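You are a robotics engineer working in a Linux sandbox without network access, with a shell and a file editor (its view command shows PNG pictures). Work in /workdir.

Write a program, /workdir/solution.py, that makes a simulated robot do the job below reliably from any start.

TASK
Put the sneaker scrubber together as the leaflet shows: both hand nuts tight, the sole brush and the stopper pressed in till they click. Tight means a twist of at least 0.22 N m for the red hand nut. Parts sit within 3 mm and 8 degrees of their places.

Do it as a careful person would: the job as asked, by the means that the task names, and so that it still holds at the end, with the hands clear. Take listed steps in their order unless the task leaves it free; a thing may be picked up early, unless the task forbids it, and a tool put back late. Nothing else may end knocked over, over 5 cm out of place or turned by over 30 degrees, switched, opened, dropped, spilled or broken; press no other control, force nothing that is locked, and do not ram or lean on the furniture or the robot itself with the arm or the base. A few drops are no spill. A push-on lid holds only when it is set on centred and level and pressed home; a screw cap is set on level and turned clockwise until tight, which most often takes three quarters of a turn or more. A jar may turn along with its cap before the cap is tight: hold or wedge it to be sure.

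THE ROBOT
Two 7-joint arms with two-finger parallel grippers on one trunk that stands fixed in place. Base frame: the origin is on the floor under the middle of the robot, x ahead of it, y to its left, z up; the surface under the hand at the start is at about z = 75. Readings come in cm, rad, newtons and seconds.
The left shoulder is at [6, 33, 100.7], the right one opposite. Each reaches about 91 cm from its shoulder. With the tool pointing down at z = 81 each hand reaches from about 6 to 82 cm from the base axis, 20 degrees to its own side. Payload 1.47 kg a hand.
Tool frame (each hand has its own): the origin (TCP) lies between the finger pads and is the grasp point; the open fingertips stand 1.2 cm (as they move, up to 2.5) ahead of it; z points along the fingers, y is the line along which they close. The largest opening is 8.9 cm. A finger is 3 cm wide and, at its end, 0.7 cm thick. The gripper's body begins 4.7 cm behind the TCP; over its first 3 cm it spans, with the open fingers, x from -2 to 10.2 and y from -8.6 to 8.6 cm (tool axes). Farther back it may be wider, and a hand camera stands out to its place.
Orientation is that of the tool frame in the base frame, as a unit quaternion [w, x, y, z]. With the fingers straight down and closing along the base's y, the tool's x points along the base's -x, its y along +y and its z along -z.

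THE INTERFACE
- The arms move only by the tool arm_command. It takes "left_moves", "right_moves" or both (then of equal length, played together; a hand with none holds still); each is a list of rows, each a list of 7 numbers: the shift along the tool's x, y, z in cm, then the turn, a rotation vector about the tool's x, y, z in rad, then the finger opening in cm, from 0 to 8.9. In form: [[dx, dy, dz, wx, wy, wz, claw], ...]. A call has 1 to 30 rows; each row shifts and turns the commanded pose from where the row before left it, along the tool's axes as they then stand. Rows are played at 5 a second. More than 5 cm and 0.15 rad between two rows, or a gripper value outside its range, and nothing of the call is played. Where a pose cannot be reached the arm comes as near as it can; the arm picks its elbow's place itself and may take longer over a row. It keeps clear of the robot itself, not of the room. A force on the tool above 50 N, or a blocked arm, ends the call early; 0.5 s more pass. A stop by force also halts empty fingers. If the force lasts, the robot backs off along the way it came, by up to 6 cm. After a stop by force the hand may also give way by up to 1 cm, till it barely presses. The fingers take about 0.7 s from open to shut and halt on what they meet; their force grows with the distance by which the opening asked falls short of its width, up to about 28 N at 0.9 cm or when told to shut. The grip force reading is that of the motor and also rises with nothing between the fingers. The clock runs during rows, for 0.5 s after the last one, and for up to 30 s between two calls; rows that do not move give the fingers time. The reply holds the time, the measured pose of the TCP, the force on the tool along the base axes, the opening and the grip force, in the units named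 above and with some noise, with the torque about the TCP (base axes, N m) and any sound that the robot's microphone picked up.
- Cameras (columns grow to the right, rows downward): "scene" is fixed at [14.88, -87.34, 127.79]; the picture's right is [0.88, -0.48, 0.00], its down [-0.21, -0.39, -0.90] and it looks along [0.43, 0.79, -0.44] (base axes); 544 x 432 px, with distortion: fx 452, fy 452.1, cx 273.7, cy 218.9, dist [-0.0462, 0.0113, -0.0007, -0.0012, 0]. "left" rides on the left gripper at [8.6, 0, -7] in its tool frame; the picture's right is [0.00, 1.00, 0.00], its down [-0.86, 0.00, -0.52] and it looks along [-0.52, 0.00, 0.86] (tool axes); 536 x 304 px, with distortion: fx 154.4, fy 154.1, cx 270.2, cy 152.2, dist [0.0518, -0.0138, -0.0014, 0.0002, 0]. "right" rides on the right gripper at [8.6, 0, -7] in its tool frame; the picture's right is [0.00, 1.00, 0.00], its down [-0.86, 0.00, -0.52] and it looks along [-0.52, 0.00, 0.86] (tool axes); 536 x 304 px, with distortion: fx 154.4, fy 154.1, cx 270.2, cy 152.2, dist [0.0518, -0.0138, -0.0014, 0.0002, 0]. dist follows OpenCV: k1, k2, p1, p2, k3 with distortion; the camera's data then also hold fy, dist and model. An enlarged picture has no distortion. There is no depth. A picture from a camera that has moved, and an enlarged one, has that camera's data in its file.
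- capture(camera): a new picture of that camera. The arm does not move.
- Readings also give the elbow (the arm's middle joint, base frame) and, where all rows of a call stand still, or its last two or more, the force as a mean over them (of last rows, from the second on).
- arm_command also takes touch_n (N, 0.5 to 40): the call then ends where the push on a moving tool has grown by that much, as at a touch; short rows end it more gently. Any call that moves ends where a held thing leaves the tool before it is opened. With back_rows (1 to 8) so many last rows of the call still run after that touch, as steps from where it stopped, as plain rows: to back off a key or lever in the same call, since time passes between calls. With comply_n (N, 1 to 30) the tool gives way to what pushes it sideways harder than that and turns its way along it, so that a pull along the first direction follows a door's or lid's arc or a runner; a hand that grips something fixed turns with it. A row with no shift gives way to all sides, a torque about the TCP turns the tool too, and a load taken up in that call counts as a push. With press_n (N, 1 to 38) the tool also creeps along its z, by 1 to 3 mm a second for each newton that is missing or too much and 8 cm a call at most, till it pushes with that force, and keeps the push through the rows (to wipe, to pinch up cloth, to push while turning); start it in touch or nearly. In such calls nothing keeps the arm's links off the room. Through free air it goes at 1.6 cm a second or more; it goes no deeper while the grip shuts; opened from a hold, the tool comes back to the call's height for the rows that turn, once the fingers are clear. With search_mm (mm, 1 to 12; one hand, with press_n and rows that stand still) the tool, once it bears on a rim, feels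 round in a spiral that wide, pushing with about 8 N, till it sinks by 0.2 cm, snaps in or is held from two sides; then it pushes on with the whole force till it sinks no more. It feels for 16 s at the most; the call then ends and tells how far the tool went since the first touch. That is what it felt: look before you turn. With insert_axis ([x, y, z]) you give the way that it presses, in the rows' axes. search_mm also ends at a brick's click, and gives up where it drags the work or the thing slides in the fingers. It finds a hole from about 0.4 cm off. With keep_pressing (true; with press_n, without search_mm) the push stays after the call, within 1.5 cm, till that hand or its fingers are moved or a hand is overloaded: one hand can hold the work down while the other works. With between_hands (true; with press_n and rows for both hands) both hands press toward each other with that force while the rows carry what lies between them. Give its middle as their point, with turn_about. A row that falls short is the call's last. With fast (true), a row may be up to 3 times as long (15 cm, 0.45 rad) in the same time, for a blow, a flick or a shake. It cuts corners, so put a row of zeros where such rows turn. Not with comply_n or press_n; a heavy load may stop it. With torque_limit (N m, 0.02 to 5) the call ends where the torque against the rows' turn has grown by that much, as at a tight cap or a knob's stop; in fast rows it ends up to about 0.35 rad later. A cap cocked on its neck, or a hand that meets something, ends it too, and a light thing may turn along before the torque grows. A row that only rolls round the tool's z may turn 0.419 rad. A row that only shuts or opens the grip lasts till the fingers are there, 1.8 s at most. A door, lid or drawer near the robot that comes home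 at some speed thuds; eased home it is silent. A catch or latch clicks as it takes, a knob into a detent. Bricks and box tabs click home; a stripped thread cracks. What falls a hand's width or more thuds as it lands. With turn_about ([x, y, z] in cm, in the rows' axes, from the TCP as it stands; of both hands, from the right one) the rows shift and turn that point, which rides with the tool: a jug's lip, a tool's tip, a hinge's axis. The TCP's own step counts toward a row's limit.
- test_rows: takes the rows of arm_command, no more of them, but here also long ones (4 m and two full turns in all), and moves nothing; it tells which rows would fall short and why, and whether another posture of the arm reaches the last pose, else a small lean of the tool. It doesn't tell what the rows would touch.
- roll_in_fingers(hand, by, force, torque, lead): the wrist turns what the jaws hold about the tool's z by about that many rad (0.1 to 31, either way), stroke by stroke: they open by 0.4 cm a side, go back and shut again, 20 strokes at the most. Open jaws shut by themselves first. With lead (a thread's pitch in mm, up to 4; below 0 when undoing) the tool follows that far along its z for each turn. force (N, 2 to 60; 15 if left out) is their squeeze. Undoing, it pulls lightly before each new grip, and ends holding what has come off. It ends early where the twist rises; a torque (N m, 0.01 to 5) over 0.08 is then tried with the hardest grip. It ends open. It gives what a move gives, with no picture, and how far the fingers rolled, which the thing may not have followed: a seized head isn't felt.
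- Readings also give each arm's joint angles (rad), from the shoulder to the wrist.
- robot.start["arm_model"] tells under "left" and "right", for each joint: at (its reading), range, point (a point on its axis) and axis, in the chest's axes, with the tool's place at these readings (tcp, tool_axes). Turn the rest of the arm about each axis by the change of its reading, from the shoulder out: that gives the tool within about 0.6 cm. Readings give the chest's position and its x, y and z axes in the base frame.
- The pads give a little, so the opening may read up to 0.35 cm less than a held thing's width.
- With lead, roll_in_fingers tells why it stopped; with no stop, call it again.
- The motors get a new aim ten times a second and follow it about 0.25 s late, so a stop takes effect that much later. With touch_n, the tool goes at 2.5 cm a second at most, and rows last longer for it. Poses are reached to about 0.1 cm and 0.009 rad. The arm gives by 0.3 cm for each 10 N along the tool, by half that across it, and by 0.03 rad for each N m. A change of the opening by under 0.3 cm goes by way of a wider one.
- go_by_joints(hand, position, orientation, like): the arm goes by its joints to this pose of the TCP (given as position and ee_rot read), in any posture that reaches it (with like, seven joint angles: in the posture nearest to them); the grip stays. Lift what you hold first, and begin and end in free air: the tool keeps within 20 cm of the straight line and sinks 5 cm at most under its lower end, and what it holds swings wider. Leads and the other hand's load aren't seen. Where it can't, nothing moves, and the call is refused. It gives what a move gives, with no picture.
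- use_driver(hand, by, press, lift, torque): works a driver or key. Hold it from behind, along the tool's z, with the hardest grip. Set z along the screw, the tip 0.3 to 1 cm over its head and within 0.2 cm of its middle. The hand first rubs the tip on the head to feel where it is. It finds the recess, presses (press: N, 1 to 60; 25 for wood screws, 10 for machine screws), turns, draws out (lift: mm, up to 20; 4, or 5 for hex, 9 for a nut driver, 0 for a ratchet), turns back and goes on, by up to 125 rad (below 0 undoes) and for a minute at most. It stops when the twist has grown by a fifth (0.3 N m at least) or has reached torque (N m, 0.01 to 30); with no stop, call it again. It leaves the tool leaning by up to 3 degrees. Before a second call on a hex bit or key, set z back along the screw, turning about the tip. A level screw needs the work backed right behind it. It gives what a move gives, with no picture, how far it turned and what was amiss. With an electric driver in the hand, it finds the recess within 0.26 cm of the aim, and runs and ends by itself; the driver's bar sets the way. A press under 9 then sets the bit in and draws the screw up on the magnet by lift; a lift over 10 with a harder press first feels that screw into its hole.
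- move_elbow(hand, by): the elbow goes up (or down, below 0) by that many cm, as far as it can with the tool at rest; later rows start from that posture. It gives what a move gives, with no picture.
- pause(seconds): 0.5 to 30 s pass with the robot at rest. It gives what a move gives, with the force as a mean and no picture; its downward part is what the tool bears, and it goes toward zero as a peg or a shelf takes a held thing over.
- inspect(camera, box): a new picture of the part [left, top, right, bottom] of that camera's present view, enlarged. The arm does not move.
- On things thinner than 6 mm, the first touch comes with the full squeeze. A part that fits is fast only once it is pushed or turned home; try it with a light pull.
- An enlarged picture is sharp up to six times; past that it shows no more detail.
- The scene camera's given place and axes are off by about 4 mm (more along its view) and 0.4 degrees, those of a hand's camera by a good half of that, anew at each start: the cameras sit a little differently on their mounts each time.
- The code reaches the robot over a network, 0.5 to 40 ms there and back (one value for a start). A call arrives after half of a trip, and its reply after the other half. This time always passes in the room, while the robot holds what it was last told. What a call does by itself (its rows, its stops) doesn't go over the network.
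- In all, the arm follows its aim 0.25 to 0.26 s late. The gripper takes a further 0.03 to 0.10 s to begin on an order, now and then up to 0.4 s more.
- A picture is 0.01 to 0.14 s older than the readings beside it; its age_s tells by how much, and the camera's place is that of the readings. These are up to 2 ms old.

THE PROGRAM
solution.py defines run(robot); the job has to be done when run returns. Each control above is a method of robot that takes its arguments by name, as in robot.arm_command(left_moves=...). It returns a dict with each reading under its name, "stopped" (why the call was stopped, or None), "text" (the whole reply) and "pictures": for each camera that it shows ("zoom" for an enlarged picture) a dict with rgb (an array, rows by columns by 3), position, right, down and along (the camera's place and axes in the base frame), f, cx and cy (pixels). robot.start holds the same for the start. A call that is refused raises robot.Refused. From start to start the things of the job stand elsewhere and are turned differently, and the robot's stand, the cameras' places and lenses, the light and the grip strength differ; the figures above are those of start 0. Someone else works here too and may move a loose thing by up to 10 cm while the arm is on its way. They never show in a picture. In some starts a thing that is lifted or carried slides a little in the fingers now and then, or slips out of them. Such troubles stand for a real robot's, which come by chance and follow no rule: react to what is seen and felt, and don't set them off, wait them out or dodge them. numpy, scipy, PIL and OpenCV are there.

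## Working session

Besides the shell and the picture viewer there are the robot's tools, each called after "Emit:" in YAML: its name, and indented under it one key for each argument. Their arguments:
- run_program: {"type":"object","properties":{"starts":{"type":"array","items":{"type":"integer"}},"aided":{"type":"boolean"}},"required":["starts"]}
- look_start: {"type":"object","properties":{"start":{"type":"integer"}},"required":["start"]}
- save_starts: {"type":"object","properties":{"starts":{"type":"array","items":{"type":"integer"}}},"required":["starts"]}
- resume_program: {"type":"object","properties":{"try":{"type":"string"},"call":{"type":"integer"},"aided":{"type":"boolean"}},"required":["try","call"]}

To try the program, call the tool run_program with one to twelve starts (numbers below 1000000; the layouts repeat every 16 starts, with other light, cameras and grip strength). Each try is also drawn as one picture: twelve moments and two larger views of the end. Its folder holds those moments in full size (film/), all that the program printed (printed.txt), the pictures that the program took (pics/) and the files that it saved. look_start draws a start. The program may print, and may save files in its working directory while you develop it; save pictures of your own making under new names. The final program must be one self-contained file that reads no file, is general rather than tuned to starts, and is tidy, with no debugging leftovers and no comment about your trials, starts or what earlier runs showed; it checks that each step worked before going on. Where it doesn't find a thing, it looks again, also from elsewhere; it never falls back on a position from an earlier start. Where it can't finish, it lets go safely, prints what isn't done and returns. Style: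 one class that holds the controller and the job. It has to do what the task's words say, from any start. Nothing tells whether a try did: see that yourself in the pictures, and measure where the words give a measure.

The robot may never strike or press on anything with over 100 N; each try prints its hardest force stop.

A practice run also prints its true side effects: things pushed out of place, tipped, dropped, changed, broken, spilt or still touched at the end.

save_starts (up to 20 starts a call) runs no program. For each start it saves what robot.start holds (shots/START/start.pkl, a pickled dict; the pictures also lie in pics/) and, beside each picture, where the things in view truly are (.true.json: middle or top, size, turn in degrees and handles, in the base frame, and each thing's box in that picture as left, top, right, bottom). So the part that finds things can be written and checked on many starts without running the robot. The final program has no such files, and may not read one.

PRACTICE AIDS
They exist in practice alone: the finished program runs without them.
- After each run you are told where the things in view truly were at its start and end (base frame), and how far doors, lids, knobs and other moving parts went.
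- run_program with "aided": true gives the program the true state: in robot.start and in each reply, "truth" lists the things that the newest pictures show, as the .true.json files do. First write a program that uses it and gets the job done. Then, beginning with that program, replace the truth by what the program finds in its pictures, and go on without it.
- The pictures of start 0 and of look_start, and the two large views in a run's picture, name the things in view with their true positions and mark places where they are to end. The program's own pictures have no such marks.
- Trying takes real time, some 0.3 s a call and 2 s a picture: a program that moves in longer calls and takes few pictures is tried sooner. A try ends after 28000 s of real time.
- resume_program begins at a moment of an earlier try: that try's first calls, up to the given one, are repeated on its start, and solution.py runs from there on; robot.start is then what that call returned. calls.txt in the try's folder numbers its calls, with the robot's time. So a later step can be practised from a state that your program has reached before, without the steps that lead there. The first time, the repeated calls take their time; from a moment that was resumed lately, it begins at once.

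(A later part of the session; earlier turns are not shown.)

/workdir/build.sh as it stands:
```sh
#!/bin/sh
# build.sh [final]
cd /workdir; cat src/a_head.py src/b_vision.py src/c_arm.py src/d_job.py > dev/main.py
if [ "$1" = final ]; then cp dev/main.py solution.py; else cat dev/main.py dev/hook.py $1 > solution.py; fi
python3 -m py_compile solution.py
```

```bash
cd /workdir && sed -n 1,400p src/d_job.py
```

```text
class ScrubberAssembly:
    """Finds the kit, plans each hand's way and fits the parts one after another."""

    # Joint angles of a parked arm; the second posture keeps the left elbow away from a wall.
    EASY = (-0.28, -0.68, 0.26, 2.41, 0.23, 0.89, -0.13)
    TUCKED = (-0.62, -0.76, 0.5, 2.4, 0.51, 0.98, -0.35)
    OUTSETS = (("left", EASY), ("right", EASY), ("left", TUCKED))
    CLEAR = SPINDLE_TOP + 2.5
    HIGH = 104.0  # an empty hand travels at this height or above
    DETOUR = 20  # the cost of setting a part down on the way

    def __init__(self, robot):
        self.robot = robot
        self.reading = robot.start
        self.arms, self.aim, self.stance, self.opening = {}, {}, {}, {}
        for hand in HANDS:
            self.arms[hand] = {key: np.array(value, float) for key, value in robot.start["arm_model"][hand].items()}
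            self.arms[hand].update(chest=np.array(robot.start["chest position"]),
                                   chest_axes=np.transpose(robot.start["chest axes"]))
            self.stance[hand], self.opening[hand] = np.zeros(5), 8.0
            self.resync(hand)
        self.mounts = {hand: np.zeros(6) for hand in HANDS}
        self.white = {}
        self.base = self.leaflet = self.wall = self.clutter = self.route = None
        self.parts, self.berths, self.snags, self.todo = [], [], [], list(STEPS)
        self.turned, self.last_seen = {}, np.array([55.0, 0.0])

    # ------------------------------------------------------------ moving

    def sense(self, hand, name):
        return np.array(self.reading[f"{hand}_{name}"], float)

    def pose(self, hand):
        return self.sense(hand, "position"), Rotation.from_quat(np.roll(self.sense(hand, "ee_rot"), -1)).as_matrix()

    def resync(self, hand):
        """Take the measured pose as the commanded one, as the robot does after a stop."""
        tcp, tool = self.aim[hand] = self.pose(hand)
        heading = self.stance[hand][3]
        heading += wrap(np.arctan2(tool[0, 1], -tool[1, 1]) - heading)
        self.stance[hand] = np.array([*tcp, heading, np.arcsin(tool[2, 0])])

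    def move(self, hand, *goals, opening=None, step=4.0, swing=0.14, still=0, exact=True, **guard):
        """Go straight from stance to stance.

        Gives False at a guard's stop and, if it need not be exact, at the end of the arm's
        reach. Any other stop raises; a blocked arm first backs off along its way.
        """
        self.opening[hand] = opening = float(self.opening[hand] if opening is None else opening)
        way, rows, heard = [self.stance[hand]], [], ""
        for goal in goals:
            change = goal - way[-1]
            count = int(max(np.linalg.norm(change[:3]) / step, np.linalg.norm(change[3:]) / swing)) + 1
            way.extend(np.linspace(way[-1], goal, count + 1)[1:])
        for point in way[1:]:
            tcp, tool = self.aim[hand]
            # The robot rounds each row, so the remainder is carried into the next one.
            shift = np.round((point[:3] - tcp) @ tool, 2)
            turn = np.round(Rotation.from_matrix(tool.T @ attitude(*point[3:])).as_rotvec(), 3)
            self.aim[hand] = tcp + tool @ shift, tool @ Rotation.from_rotvec(turn).as_matrix()
            rows.append([*shift.tolist(), *turn.tolist(), opening])
        self.stance[hand] = way[-1]
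        rows += [[0.0] * 6 + [opening]] * still
        for first in range(0, len(rows), 30):
            self.reading = self.robot.arm_command(**{hand + "_moves": rows[first:first + 30]}, **guard)
            heard = self.reading["text"] = heard + self.reading["text"]
            stopped = self.reading["stopped"] or ""
            if stopped or "out of reach" in heard:
                self.resync(hand)
                if "asked" in stopped if stopped else not exact:
                    return False
                if "blocked" in stopped and exact:
                    reached = np.argmin(np.linalg.norm((way - self.stance[hand]) * [1, 1, 1, 20, 20], axis=1))
                    self.move(hand, way[max(reached - 6, 0)], step=step, exact=False)
                raise RuntimeError(stopped or "a pose was out of reach")
        return True

    def rise(self, hand, z, **options):
        """Lift the TCP straight up to z, or as near as the arm gets, unless it is higher already."""
        goal = self.stance[hand].copy()
        goal[2] = z
        return self.stance[hand][2] >= z or self.move(hand, goal, exact=False, **options)

    def park(self, hand, posture=EASY):
        """Bring an empty hand out of the way, with its elbow up and its wrist mid-range."""
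        home = parked(hand)
        tool = attitude(*home[3:])
        if abs(self.sense(hand, "joint angles") - posture).max() < 0.08:
            return
        self.rise(hand, self.HIGH)
        for share in (0.15, 0.4, 1):  # at the end of its reach, an arm can only rise as it draws in
            if self.stance[hand][2] < self.CLEAR + 3:
                goal = self.stance[hand] + (home - self.stance[hand]) * [share, share, 0.8, share, share]
                self.move(hand, goal, step=0.5, exact=False, touch_n=8)
        if self.stance[hand][2] < self.CLEAR + 3:
            raise RuntimeError(f"the {hand} hand does not get clear of the spindles")
        try:
            self.reading = self.robot.go_by_joints(
                hand=hand, position=home[:3].tolist(), like=list(posture),
                orientation=np.roll(Rotation.from_matrix(tool).as_quat(), 1).tolist())
        except self.robot.Refused:
            self.move(hand, home)
        self.stance[hand], self.aim[hand] = home, (home[:3], tool)
        if self.reading["stopped"]:
            self.resync(hand)
            raise RuntimeError(self.reading["stopped"])

    def park_hands(self):
        for hand in HANDS:
            self.park(hand)

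    def use(self, hand):
        """Leave the table to one hand."""
        self.park("right" if hand == "left" else "left")

    # ------------------------------------------------------------ looking

    def snap(self, hand, box):
        """An enlarged picture from a hand, its colours relative to the table's."""
        picture = self.robot.inspect(camera=hand, box=[float(edge) for edge in box])["pictures"]["zoom"]
        white = self.white.setdefault(hand, np.median(picture["rgb"], (0, 1)) + 1.0)
        tcp, tool = self.pose(hand)
        return mounted(dict(picture, rgb=np.float32(picture["rgb"] / white), hand=hand, tcp=tcp, tool=tool),
                       self.mounts[hand])

    def look(self, hand, point, radius):
        """An enlarged picture of what lies within radius of a point."""
        tcp, tool = self.pose(hand)
        camera = mounted(dict(self.robot.start["pictures"][hand], tcp=tcp, tool=tool), self.mounts[hand])
        size = np.array(camera["rgb"].shape[1::-1])
        depth = (point - camera["eye"]) @ camera["axes"][:, 2]
        half = size * np.clip(radius * camera["f"] / depth / size[1], 1 / 12, 0.49)
        middle = np.clip(project(camera, point), half, size - half - 0.01)
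        return self.snap(hand, [*(middle - half), *(middle + half)])

    def spot(self, hand, kind, point, within):
        """A close look for a standing part whose underside should be near a point."""
        found = find_parts(self.look(hand, point + kind.height * UP, kind.radius + within), kind, point, within)
        return found[0] if found else None

    def examine(self, hand, kind, point, within):
        """A close look for a loose part near a point, whichever way up it is."""
        view = self.look(hand, point + kind.height * UP, kind.radius + within)
        found = [part for rest in (UPRIGHT, LYING, LEANING) for part in find_parts(view, kind, point, within, rest)]
        part = next((part for part in best_first(found) if part.score > 0.4), None)
        if part and kind is SOLE:
            return with_bristles(view, part)
        return with_underside(view, part) if part and part.rest == UPRIGHT and kind in UNDERSIDES else part

    def overlook(self, x, y):
        """A picture of a stretch of the table from high above."""
        hand, ahead = "left" if y > 5 else "right", max(x - 76, 0)
        self.use(hand)
        self.rise(hand, self.HIGH)
        self.move(hand, stance([x - ahead, y, 117 + ahead / 7], 0.0, 0.26 + ahead / 42, CAMERA_AT),
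                  opening=WIDEST, still=3)
        return dict(self.snap(hand, [170, 48, 372, 165]), middle=np.array([x - 1, y, 0]))

    def room(self, points):
        """Level distance from whatever does not belong to the kit."""
        distances, grid = self.clutter
        cells = np.moveaxis((points[..., :2] - grid.origin) * grid.scale, -1, 0)
        return map_coordinates(distances, cells, order=1, mode="nearest")

    def plausible(self, part):
        """Whether a part can lie where it seems to: not in the leaflet's print, the base or other things."""
        if self.clutter and self.room(part.at[None]) < 0.3:
            return False
        along, across, _ = to_frame(self.base, part.at)
        behind, aside, _ = to_frame(self.leaflet, part.at)
        if abs(along) > BODY_HALF[0] or abs(across) > BODY_HALF[1]:
            return part.at[2] < PLATE and (behind < 0 or abs(aside) > LEAFLET_HALF)
        fixture = np.hypot(abs(along) - SPINDLE_X, across) < 4 or np.hypot(along, across - SOCKET_Y) < 1.5
        return part.at[2] > TABLE and not fixture

    def note_parts(self, views, levels):
        """Put the loose parts that the views show on the list, in place of what was there."""
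        found = [part for view in views for kind in KINDS if self.needed(kind) for z in levels
                 for part in find_parts(view, kind, at_height(view["middle"], z), TILE_HALF)]
        fresh = [part for part in self.parts if part.rest != UPRIGHT]
        for part in best_first(found):
            if part.score > 0.45 and self.plausible(part) and not overlaps(part, fresh):
                fresh.append(part)
        self.parts = fresh + [part for part in self.parts if not overlaps(part, fresh)]

    def note_lying(self, view, kind):
        """Add a part that lies on its side to the list, if a close look bears out what the view suggests."""
        hints = [part for z in (TABLE, PLATE)
                 for part in find_parts(view, kind, at_height(view["middle"], z), TILE_HALF, LYING)
                 if self.plausible(part) and not overlaps(part, self.parts)]
        seen = [self.examine(view["hand"], kind, hint.at, 1.0) for hint in best_first(hints)[:4]]
        self.parts += best_first(part for part in seen if part and part.score > 0.45)[:1]

    def survey(self):
        """Find the base, the leaflet and the parts, and calibrate both cameras on the base."""
        spots = [(58, 30), (75, 30), (40, 30), (58, -40), (40, -40), (40, -3), (58, -3), (75, -3), (75, -40)]
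        tiles = [self.overlook(x, y) for x, y in spots]
        score, base = find_base(tiles)
        if score < 0.25:
            raise RuntimeError("the base is not in sight")
        middle, views = to_world(base, PLATE * UP), []
        for hand in ("right", "left"):
            self.use(hand)
            away = middle - self.arms[hand]["point"][0]
            for turn, tilt, z in ((-0.8, 0.4, 111.0), (0.0, 0.78, 114.0), (0.0, 0.3, 118.0), (0.8, 0.4, 111.0)):
                heading = np.arctan2(away[1], away[0]) + turn * HANDS[hand]
                self.move(hand, stance(at_height(middle - [6, 0, 0], z), heading, tilt, CAMERA_AT), still=5)
                views.append(self.look(hand, middle, 11))
        base, mounts, agreeing = fit_base(views, base, self.mounts, (14, 6, 2.5, 2), True)
        if agreeing < 50:
            raise RuntimeError("the base could not be measured")
        self.base, self.mounts = base, mounts
        tiles = [mounted(tile, mounts[tile["hand"]]) for tile in tiles]
        self.leaflet = find_leaflet(tiles, base)
        self.parts = []
        self.note_parts(tiles, [TABLE])
        self.berths += [part.at for part in self.parts] + [to_world(base, TABLE * UP)]
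        self.wall, self.clutter = find_wall(tiles, self.berths), find_clutter(tiles, self.berths, self.parts)
        self.park("left")

    def needed(self, kind):
        return sum(wanted is kind and place not in self.turned for wanted, place in self.todo)

    def loose(self, kind):
        """The likeliest parts of a kind, as many as are still needed."""
        return best_first(part for part in self.parts if part.kind is kind)[:self.needed(kind)]

    def forget(self, part):
        self.parts = [other for other in self.parts if other is not part]
        self.last_seen = part.at

    def search(self, kind):
        """Look over the table, from where a part was last seen outwards, until none of a kind is missing."""
        near = np.clip(self.last_seen[:2], (36, -52), (88, 26))
        spots = [(x, y) for x in (36, 50, 63, 76, 88) for y in (-42, -18, 6, 26)]
        for x, y in [near] + sorted(spots, key=lambda spot: np.linalg.norm((spot - near) * [2, 1])):
            if len(self.loose(kind)) == self.needed(kind):
                break
            view = self.overlook(x, y)
            self.note_parts([view], [TABLE, PLATE])
            if len(self.loose(kind)) < self.needed(kind):
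                self.note_lying(view, kind)
            self.park_hands()

    def base_in_place(self):
        """Whether a parked hand still sees the base where it was measured."""
        for hand in ("right", "left"):
            view = self.look(hand, to_world(self.base, PLATE * UP), 11)
            base, _, agreeing = fit_base([view], self.base, self.mounts, (5, 2.5, 2), False)
            if agreeing > 50 and abs((base - self.base) * [1, 1, SPINDLE_X]).max() < 0.2:
                return True
        return False

    # ------------------------------------------------------------ planning

    def posts(self, part=None, place=None):
        """Upright cylinders (x, y, radius, top) to avoid, but for one part and one place."""
        posts = [[*other.at[:2], other.kind.radius, other.at[2] + other.kind.height]
                 for other in self.parts if not (part and other.at is part.at)]
        posts += [[*to_world(self.base, at)[:2], 0.7, SPINDLE_TOP] for kind, at in STEPS if kind is NUT and at != place]
        posts += [[*to_world(self.base, at)[:2], kind.radius, kind.seat + kind.height]
                  for kind, at in STEPS if at != place and (kind, at) not in self.todo]
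        return np.array(posts)

    def hazard(self, hand, joints, stances, shape, posts):
        """Cost of postures: it grows near obstacles and the arm's limits, and is huge at them."""
        arm, idle = self.arms[hand], "right" if hand == "left" else "left"
        tcp, tool, axes, points = chain(arm, joints)
        centres, radii = balls(tcp, tool, axes, points, shape)
        x, y, z = centres.transpose(2, 0, 1)[..., None]
        along, across, height = to_frame(self.base, centres).transpose(2, 0, 1)
        behind, aside, _ = to_frame(self.leaflet, centres).transpose(2, 0, 1)
        gaps = np.min([
            outside(self.room(centres), height - CLUTTER_TOP),
            outside(np.hypot(x - posts[:, 0], y - posts[:, 1]) - posts[:, 2], z - posts[:, 3]).min(2),
            outside(abs(along) - BODY_HALF[0], abs(across) - BODY_HALF[1], height - PLATE),
            outside(0.95 * (LEAFLET_LEAN * (height - TABLE) - behind) - 0.5,
                    abs(aside) - LEAFLET_HALF - 0.5, height - LEAFLET_TOP),
            outside(x - 53, 21 - y * HANDS[idle], 106 - z)[..., 0],
            self.wall - 0.5 - y[..., 0]], 0) - radii
        slack = np.minimum(joints - arm["range"][:, 0], arm["range"][:, 1] - joints)
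        limbs = np.linalg.norm(points[:, [3, 4, 4]] - points[:, [1, 3, 1]], axis=2)
        spare = limbs @ [1, 1, -1]
        lost = np.linalg.norm(tcp - stances[:, :3], axis=1) > 0.3
        cost = (np.maximum(2 - gaps, 0) ** 2).sum(1) + (np.maximum(2.5 - 5 * slack, 0) ** 2).sum(1)
        cost += 0.3 * np.maximum(5 - spare, 0) ** 2 + 20 * np.maximum(0.5 - gaps.min(1), 0)
        cost += 3 * np.maximum(3.5 - gaps[:, -1], 0) ** 2  # the elbow's way is the least certain
        # As a last resort, the fingers may feel their way where there seems to be just no room.
        cost += BARRED / 5 * (gaps.min(1) < -0.15)
        hits = (gaps < np.where(radii < 1, -0.9, -0.15)).any(1)
        return cost + BARRED * (hits | (slack.min(1) < 0.15) | (spare < 1.2) | lost)

    def rehearse(self, hand, joints, start, goals, shape, posts, steps):
        """Simulate straight moves, one per row of goals; gives the last joints and the costs."""
        joints, worst, travel = np.broadcast_to(joints, (len(goals), 7)), 0, 0
        for share in np.arange(1, steps + 1) / steps:
            stances = start + share * (goals - start)
            before, joints = joints, follow(self.arms[hand], joints, stances)
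            travel = travel + abs(joints - before).sum(1)
            worst = np.maximum(worst, self.hazard(hand, joints, stances, shape, posts))
        return joints, worst + 0.2 * travel

    def reachable(self, hand, stances):
        """Ask the robot itself whether it can follow a way."""
        way = np.vstack([self.stance[hand], stances])
        way = np.vstack([np.linspace(a, b, 4, endpoint=False) for a, b in zip(way, way[1:])] + [way[-1]])
        tools = attitude(way[:, 3], way[:, 4])
        rows = [[*((b[:3] - a[:3]) @ tool).tolist(), *Rotation.from_matrix(tool.T @ then).as_rotvec().tolist(), 5.0]
                for a, b, tool, then in zip(way, way[1:], tools, tools[1:])]
        return "short" not in self.robot.test_rows(**{hand + "_moves": rows})["text"]

    def regrip(self, part, point, yaws):
        """Costs of gripping a part for the roll that rights it, if it is left on its side at about these yaws."""
        shape, posts = hand_shape(WIDEST if part.kind.fold == 2 else loose_grip(part.kind)), self.posts(part)
        tcps, headings, costs = at_height(point, [self.CLEAR + 3, TABLE + 3]), np.radians(np.arange(0, 360, 10)), []
        for hand, (turn, tilt) in product(HANDS, np.radians([[0, -35], [180, 60]])):
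            over, grasp = (stance(tcp, wrap(headings + turn), tilt, np.zeros(3)) for tcp in tcps)
            joints, cost = self.rehearse(hand, self.EASY, parked(hand), over, shape, posts, 10)
            costs.append(cost + self.rehearse(hand, joints, over, grasp, shape, posts, 4)[1])
        return np.interp(yaws, headings, maximum_filter1d(np.min(costs, 0), 3, mode="wrap"), period=TURN)

    def routes(self, outset, part, place):
        """The best ways to take a part and bring it to its place or to one on the table.

        The outset is a hand and the parked posture that it starts from, or None for where it is.
        """
        hand, posture = outset
        kind, goal, final = part.kind, to_world(self.base, place), (part.kind, place) in STEPS
        pick, tilts, offsets, edge, tops = grips(part, [0] if final else [0, 1, -1])
        tilt, offset = tilts[:, 0], offsets[:, 0]
        compromise = (np.radians(kind.tilts[0]) - tilt) * (part.rest == UPRIGHT)
        looking = np.maximum(tilt + np.clip(compromise, 0, 0.25), 0.25)
        over = stance(at_height(part.at, self.CLEAR), pick, looking, offset)
        low, grasp = (stance(part.at + z * UP, pick, tilt, offset) for z in (4, 0))
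        wide, posts = hand_shape(loose_grip(kind)), self.posts(part)
        joints = posture or self.sense(hand, "joint angles")
        joints, cost = self.rehearse(hand, joints, self.stance[hand], over, wide, posts, 10)
        lowered, descent = self.rehearse(hand, joints, over, low, wide, posts, 5)
        cost += descent + self.rehearse(hand, lowered, low, grasp, wide, posts, 2)[1]
        cost += 8 * abs(compromise) + 4 * (posture is self.TUCKED) - 0.1 * HANDS[hand] * (goal[1] + part.at[1])
        idle = (tilts[:, 0] == tilts[:, 1]) * (np.linalg.norm((goal - part.at)[:2]) < 3)
        cost += 0 if final else self.DETOUR * (4 - 3 * tops[:, 2] ** 7 + idle + abs(edge) / 2)
        # Where a look or a grip went wrong, the next one differs from it and leads to the open table first.
        for snag in self.snags:
            if np.linalg.norm(part.at - snag.source) < 2.5 and (posture or not snag.posture):
                cost += 2 * self.DETOUR * (final + np.exp(-4 * np.hypot(pick - snag.pick, tilt - snag.tilt) ** 2))

        fold = kind.fold * (part.rest == UPRIGHT)
        period = TURN / (fold or 12)
        turns = wrap(self.base[2] - part.yaw, period) * (fold > 0) + period * np.arange(-9, 10)
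        # A part is carried low where there is room, so that it cannot fall far.
        reach = SOLE.radius if kind.fold == 2 else kind.radius
        heights = [self.CLEAR] + ([] if final and kind in STACK else [z + 3 + reach for z in (PLATE, part.at[2])])
        index, turn, height = (a.ravel() for a in np.meshgrid(np.argsort(cost)[:32], turns, heights))
        keep = (abs(pick[index] + turn) < 3.3) & (cost[index] < BARRED) & (height > final * (PLATE + 3))
        index, put, height = index[keep], (pick[index] + turn)[keep], height[keep]
        if not len(index):
            return []
        lifted = over[index] + (low - over)[index] * (self.CLEAR - height[:, None]) / (self.CLEAR - part.at[2] - 4)
        above, home = (stance(at_height(goal, z), put, tilts[index, 1], offsets[index, 1])
                       for z in (height, lowest_hold(kind) if final else TABLE))
        loaded = np.vstack([[0, 0, 2, reach], wide])
        joints, carry = self.rehearse(hand, joints[index], lifted, above, loaded, posts, 14)
        setting = wide, self.posts(part, place), 4
        joints, landing = self.rehearse(hand, joints, above, home, *setting)
        cost = cost[index] + carry + landing + 0.3 * (height - height.min())
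        if not final:  # the hand has to get away again, and a straight wrist would throw the elbow about
            _, leaving = self.rehearse(hand, joints, home, home * [1, 1, 0, 1, 1] + [0, 0, self.HIGH, 0, 0], *setting)
            cost += leaving + 2 * self.DETOUR * (joints[:, 5] < 0.3)
        if part.rest != UPRIGHT:
            x, y, z = tops[index].T
            next_grip = self.regrip(part, goal, put + np.arctan2(y, x))
            cost += (abs(z) < 0.4) * np.minimum(next_grip - self.DETOUR, 2 * self.DETOUR)
        return [SimpleNamespace(hand=hand, source=part.at, kind=kind, place=place, final=final, cost=cost[k],
                                rest=part.rest, tilt=tilt[i], offset=offset[i], pick=pick[i], put=put[k],
                                posture=posture, way=Way(over[i], low[i], grasp[i], lifted[k], above[k], home[k]))
                for k in np.argsort(cost)[:12] for i in [index[k]] if cost[k] < BARRED]

    def choose(self, routes):
        """The cheapest route that the robot can follow."""
        for route in sorted(routes, key=lambda route: route.cost):
            if route.posture:
                self.park(route.hand, route.posture)
            if self.reachable(route.hand, route.way):
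                return route
        raise RuntimeError("no hand has a free way")

    def open_places(self, part):
        """The roomiest places for a part between the spots where the kit was laid out."""
        spots = np.array([(one + other) / 2 for one in self.berths for other in self.berths])
        places, posts = to_frame(self.base, spots), self.posts(part)
        room = np.min([outside(*(abs(places[:, :2]) - BODY_HALF).T) - 3, -to_frame(self.leaflet, spots)[:, 0] - 6,
                       (np.linalg.norm(spots[:, None, :2] - posts[:, :2], axis=2) - posts[:, 2]).min(1)], 0)
        merit = np.minimum(room, part.kind.radius + 4) - 0.05 * np.linalg.norm(spots[:, :2] - (45, 0), axis=1)
        for _ in range(3):
            best = np.argmax(merit)
            if room[best] > part.kind.radius:
                yield (*places[best, :2], 0)
            merit[np.linalg.norm(spots - spots[best], axis=1) < 10] = -np.inf
```

```bash
cd /workdir && sed -n 401,730p src/d_job.py
```

```text
    def options(self, outsets, part, place):
        """Routes to a part's place or, if it lies awkwardly for that, out to the open table."""
        routes = [route for outset in outsets if part.rest == UPRIGHT for route in self.routes(outset, part, place)]
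        if all(route.cost > self.DETOUR for route in routes):
            kind = part.kind._replace(tilts=(30, 45, 38, 20, 10, 0, -12))
            if part.kind is SOLE:
                shapes = [dict(radius=SOLE.width / 2, width=width) for width in (SOLE.width, SOLE_LENGTH)]
            else:
                shapes = [{} if part.rest == UPRIGHT else dict(width=2 * kind.radius, floor=0.15)]
            for outset, shape, spot in product(outsets, shapes, self.open_places(part)):
                routes += self.routes(outset, part._replace(kind=kind._replace(**shape)), spot)
        return routes

    def strokes(self, hand, place):
        """The best ways for one hand to turn a nut, from the heading pick back to the heading put."""
        nut, shape = to_world(self.base, place), hand_shape(loose_grip(NUT))
        grid = np.meshgrid(np.arange(-30, 181, 15), (60, 90, 120, 180), (0, 15, 25, 35))
        pick, sweep, tilt = (np.radians(a.ravel()) for a in grid)
        offset = grip_offset(NUT, tilt)
        way = [stance(at_height(nut, z), heading, tilt, offset) for z, heading in
               ((self.CLEAR + 1, pick), (NUT.seat, pick), (NUT.seat, pick - sweep), (self.CLEAR + 3, pick - sweep))]
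        joints, start, cost = self.sense(hand, "joint angles"), self.stance[hand], 25 / sweep
        for goals, steps in zip(way, (10, 1, 14, 1)):
            joints, more = self.rehearse(hand, joints, start, goals, shape, self.posts(place=place), steps)
            start, cost = goals, cost + more
        return [SimpleNamespace(hand=hand, source=None, kind=NUT, place=place, cost=cost[i], tilt=tilt[i],
                                rest=UPRIGHT, offset=offset[i], pick=pick[i], put=pick[i] - sweep[i],
                                posture=None, way=[goals[i] for goals in way])
                for i in np.argsort(cost)[:6] if cost[i] < BARRED]

    # ------------------------------------------------------------ handling

    def bring(self, point, heading, **options):
        """Move the hand at work so that the underside of its part comes to a point."""
        route = self.route
        return self.move(route.hand, stance(point, heading, route.tilt, route.offset), **options)

    def target(self, z):
        return at_height(to_world(self.base, self.route.place), z)

    def held_at(self):
        tcp, tool = self.pose(self.route.hand)
        return tcp + tool @ self.route.offset

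    def holding(self):
        route = self.route
        misfit = abs(self.sense(route.hand, "gripper_width") - route.kind.width)
        return self.opening[route.hand] == 0 and misfit < (0.45 if route.rest == UPRIGHT else 1.3)

    def room_to_carry(self):
        """Whether the route is still free from the posture that the arm has in fact come into."""
        hand, way = self.route.hand, self.route.way
        setting = hand_shape(self.route.kind.width), self.posts(), 10
        joints, _ = self.rehearse(hand, self.sense(hand, "joint angles"), way.grasp, way.lifted[None], *setting)
        _, costs = self.rehearse(hand, joints, way.lifted, way.above[None], *setting)
        return costs[0] < BARRED + self.DETOUR

    def approach(self, kind, place):
        """Bring a hand over a part of the kind, look at it and settle the route."""
        if not self.loose(kind):
            raise RuntimeError("none is in sight")
        side = to_world(self.base, place)[1] - self.base[1]
        for part in sorted(self.loose(kind), key=lambda part: -side * part.at[1]):
            routes = self.options(self.OUTSETS, part, place)
            if routes:
                break
        self.forget(part)
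        self.route = route = self.choose(routes)
        self.move(route.hand, route.way.over, opening=loose_grip(route.kind), still=3)
        seen = self.examine(route.hand, kind, part.at, 4.0)
        if not seen:
            raise RuntimeError("it is not where it was")
        if kind in WHEELS:  # they look alike either way up
            seen = seen._replace(rest=part.rest)
        if seen.rest != part.rest:
            self.parts.append(seen)
            raise RuntimeError("it lies another way up than it seemed from afar")
        self.route = self.choose(self.options([(route.hand, None)], seen, place))
        return seen

    def pick(self, part):
        """Go down over a part, make sure that it is still there, and grip it."""
        route, kind = self.route, part.kind
        hand = route.hand
        strayed = all(np.linalg.norm(berth - part.at) > 1.5 for berth in self.berths)
        self.move(hand, route.way.over, opening=loose_grip(route.kind), step=3)
        free = self.move(hand, route.way.low, step=3, still=3, **({"touch_n": 6} if strayed else {}))
        if free and part.rest == UPRIGHT:
            seen = self.spot(hand, kind, part.at, 1.2)
            if not seen or (kind.fold and abs(wrap(seen.yaw - part.yaw, TURN / kind.fold)) > 0.12):
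                raise RuntimeError("it is not where it was")
            if kind.fold == 6 or np.linalg.norm(seen.at - part.at) > 0.3:
                route.source = seen.at
        free = free and self.bring(route.source, route.pick, step=0.4, still=3, touch_n=5)
        if not free:
            # A part that leans on another is met early; it can still be taken to the open table.
            if route.final or self.held_at()[2] > route.source[2] + 1.5:
                raise RuntimeError("the hand met something")
            self.rise(hand, self.stance[hand][2] + 0.2)
        if not self.room_to_carry():
            raise RuntimeError("the arm has no room to carry it from here")
        self.move(hand, opening=0, still=3)
        if not self.holding():
            if not free and kind in WHEELS and part.rest == UPRIGHT:  # no hub stands out
                self.parts.append(part._replace(rest=INVERTED))
            raise RuntimeError("the grip missed")
        tcp, tool = self.pose(hand)
        route.offset = (route.source - tcp) @ tool * [1, 0, 1]

    def line_up(self):
        """Hover just over the place, and measure how the part sits in the fingers."""
        route = self.route
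        hand, kind = route.hand, route.kind
        z = SPINDLE_TOP + 1.0 if kind in STACK else PLATE + 2.0
        self.bring(self.target(z + 1.5), route.put, step=1.5)
        if not self.bring(self.target(z), route.put, step=0.5, still=4, touch_n=6) or not self.holding():
            raise RuntimeError("it has slid in the fingers")
        seen = self.spot(hand, kind, self.held_at(), 1.2)
        if seen and (kind.fold == 6 or np.linalg.norm(seen.at - self.held_at()) > 0.35):
            tcp, tool = self.pose(hand)
            route.offset = (seen.at - tcp) @ tool
        if seen and kind.fold == 6:
            route.put += wrap(self.base[2] - seen.yaw, TURN / 6)
        self.bring(self.target(z - 0.3), route.put, step=0.3, still=2, touch_n=6)

    def thread(self):
        """Lower a bored part down its spindle, easing it wherever it catches."""
        route = self.route
        low, nudge, twist, last = lowest_hold(route.kind), np.zeros(3), 0.0, np.inf
        for attempt in range(8):
            for z, step in ((max(low - 0.3, HEX_TOP - 1), 0.25), (low - 0.2, 0.45)):
                if self.held_at()[2] > z and not self.bring(self.target(z) + nudge, route.put + twist, step=step,
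                                                            still=1, touch_n=min(8 + 2 * attempt, 12)):
                    break
            height = self.held_at()[2]
            if not self.holding():
                raise RuntimeError("it slipped out of the fingers")
            # A part that has slid down in the fingers meets its seat early, each time at the same height.
            if height < low + 0.2 or (route.kind is not NUT and height < low + 1.2 and abs(height - last) < 0.12):
                return
            self.move(route.hand, still=4)
            if height > SPINDLE_TOP - 0.6:
                nudge = 0.07 * np.sqrt(attempt) * spin(2.4 * attempt)[:, 0]
            else:
                nudge = np.clip(nudge + 0.02 * at_height(self.sense(route.hand, "force"), 0), -0.2, 0.2)
                twist = np.radians(4) * (attempt // 2) * (-1) ** attempt
            self.bring(self.target(height + 0.4) + nudge, route.put + twist, step=0.2)
            last = height
        raise RuntimeError("it does not go down the spindle")

    def press(self):
        """Push the stopper or the sole brush home until it clicks."""
        route = self.route
        hand = route.hand
        self.bring(self.target(route.kind.seat - 0.5), route.put, step=0.12, still=2, touch_n=10)
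        if "snap" not in self.reading["text"]:
            self.reading = self.robot.arm_command(**{hand + "_moves": [[0.0] * 7] * 3}, press_n=15, search_mm=5,
                                                  insert_axis=(-self.aim[hand][1][2]).tolist())
            self.resync(hand)
        if "snap" not in self.reading["text"]:
            raise RuntimeError("it did not click")

    def set_down(self, goal):
        """Lower the hand towards a stance until its part rests, and let go."""
        self.move(self.route.hand, goal + [0, 0, 3, 0, 0], step=3)
        self.move(self.route.hand, goal - [0, 0, 0.1, 0, 0], step=0.3, still=1, touch_n=4)
        self.last_seen = self.held_at()
        self.release()

    def release(self):
        route = self.route
        width = np.clip(self.sense(route.hand, "gripper_width") + 0.4, loose_grip(route.kind), WIDEST)
        self.move(route.hand, opening=width, still=1)
        self.rise(route.hand, self.CLEAR + 4, step=2.5)

    def seated(self):
        """Whether the part is seen on its spindle from straight above."""
        route = self.route
        for z in (112.5, 116.0, 120.0):
            self.move(route.hand, stance(self.target(z), route.put, route.tilt, CAMERA_AT), still=2, exact=False)
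            if self.spot(route.hand, route.kind, self.target(route.kind.seat), 0.6):
                return True
        return False

    def sweep(self, heading, sink=0.0, swing=0.13, **options):
        """Swing the hand round the nut to a heading, ending at the height that its thread has reached."""
        route, start = self.route, self.stance[self.route.hand]
        z = max(NUT.seat - PITCH * self.turned[route.place] / TURN, NUT.seat - 0.85) - sink
        count = int(abs(heading - start[3]) / swing) + 1
        begin = start[3], start[2] + (attitude(*start[3:]) @ route.offset)[2]
        headings, heights = np.linspace(begin, (heading, z), count + 1)[1:].T
        return self.move(route.hand, *stance(self.target(heights), headings, route.tilt, route.offset), **options)

    def twist(self):
        """The torque with which the nut holds against being tightened."""
        hand = self.route.hand
        lever = (self.sense(hand, "position") - self.target(0)) / 100
        return (self.sense(hand, "ft_torque") + np.cross(lever, self.sense(hand, "force")))[2]

    def snug(self):
        """Go on turning the gripped nut in small steps; whether its twist is then well over tight."""
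        route, twists = self.route, [0.0, 0.0]
        while min(twists[-2:]) < 1.5 * TIGHT and self.stance[route.hand][3] > route.put:
            self.sweep(self.stance[route.hand][3] - 0.05, still=2)
            twists.append(self.twist())
        return np.sort(twists)[-2] > 1.4 * TIGHT

    def stroke(self, start, end, limit):
        """Grip the nut at one heading and turn it towards another; whether it has become tight."""
        route = self.route
        hand, turned = route.hand, self.turned[route.place]
        self.sweep(start, still=1)
        self.move(hand, opening=0, still=1)
        if not self.holding():
            del self.turned[route.place]
            raise RuntimeError("the nut is not on the spindle")
        sink = PITCH * (start - end) / TURN + 0.08 * (turned < TURN)
        free = self.sweep(end, sink, 0.13 if turned < 5.5 * TURN else 0.08, torque_limit=limit)
        self.turned[route.place] = max(turned + start - self.stance[hand][3], 0.0)
        tight = not free and end < start and self.snug()
        self.move(hand, opening=loose_grip(NUT), still=1)
        return tight

    def screw(self, place):
        """Turn a nut down for as long as the arm keeps its posture; True once it is tight."""
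        self.park_hands()
        self.route = route = self.choose([stroke for hand in HANDS for stroke in self.strokes(hand, place)])
        hand = route.hand
        self.move(hand, route.way[0], opening=loose_grip(NUT))
        if not self.move(hand, route.way[1], step=0.5, still=2, touch_n=5):
            raise RuntimeError("the hand met something")
        tight, postures = False, []
        while not tight and (not postures or np.ptp(postures, axis=0).max() < 0.2):
            if self.turned[place] > 12 * TURN:
                raise RuntimeError("the nut does not tighten")
            tight = self.stroke(route.pick, route.put, 1.1 * TIGHT)
            postures.append(self.sense(hand, "joint angles"))
        if tight and self.turned[place] < 4 * TURN:
            self.stroke(route.put, route.pick, 4 * TIGHT)
            raise RuntimeError("the nut jammed before it was down")
        self.release()
        return tight

    def put_back(self):
        """Return a part that is still in the fingers to where it lay; False if it is gone or caught."""
        route = self.route
        if route.source is None or not self.holding():
            return False
        if not self.rise(route.hand, route.way.above[2], step=0.5, touch_n=8):
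            return False
        self.move(route.hand, route.way.lifted, route.way.low, step=3)
        self.set_down(stance(route.source, route.pick, route.tilt, route.offset))
        return True

    def clear_hands(self):
        """After a setback, empty the hand at work and park both, as far as that can be done."""
        steps = [self.put_back, self.release] if self.route else []
        for step in steps + [lambda hand=hand: self.park(hand) for hand in HANDS]:
            try:
                step()
            except (RuntimeError, self.robot.Refused) as setback:
                print(f"Clearing the hands: {setback}")

    # ------------------------------------------------------------ the job

    def fit(self, kind, place):
        """Fetch a part and put it in its place; False if it was only righted or moved into the open."""
        self.search(kind)
        self.pick(self.approach(kind, place))
        route = self.route
        try:
            self.move(route.hand, route.way.lifted, route.way.above, step=3)
            if not route.final:
                self.set_down(route.way.home)
                self.snags = []
                return False
            self.line_up()
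            if kind in STACK:
                self.thread()
            else:
                self.press()
        except RuntimeError:
            # A part that got away over its spindle may well have slid down it.
            if kind not in STACK or not route.final or self.put_back():
                raise
        self.release()
        if kind in STACK and not self.seated():
            raise RuntimeError("it is not seen on its spindle")
        self.route = None
        return True

    def install(self, kind, place):
        """One go at having a part in its place; True once it is."""
        self.park_hands()
        if self.base is None or not self.base_in_place():
            self.survey()
        if place not in self.turned and not self.fit(kind, place):
            return False
        if kind is NUT:
            self.turned.setdefault(place, 0.0)
            while not self.screw(place):
                pass
        return True

    def attempt(self, kind, place):
        self.route = None
        try:
            return self.install(kind, place)
        except (RuntimeError, self.robot.Refused) as setback:
            print(f"{kind.name}: {setback}")
            if self.route and self.route.source is not None:
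                self.snags.append(self.route)
            self.clear_hands()
            return False

    def work(self):
        for hand in HANDS:
            self.rise(hand, 111.0)
        while self.todo and any(self.attempt(*self.todo[0]) for _ in range(14)):
            self.todo.pop(0)
        self.route = None
        self.clear_hands()


def run(robot):
    job = ScrubberAssembly(robot)
    job.work()
    print("Not done: " + ", ".join(kind.name for kind, _ in job.todo) if job.todo else "The scrubber is assembled.")
```

```bash
cd /workdir && ./build.sh final && cp solution.py solution_043.py && rm -rf src_043 && cp -r src src_043 && pkill -f dev.chain; grep -nE "truth|open\(|imwrite|pickle|np\.save" solution.py
```

```text
(no output)
```

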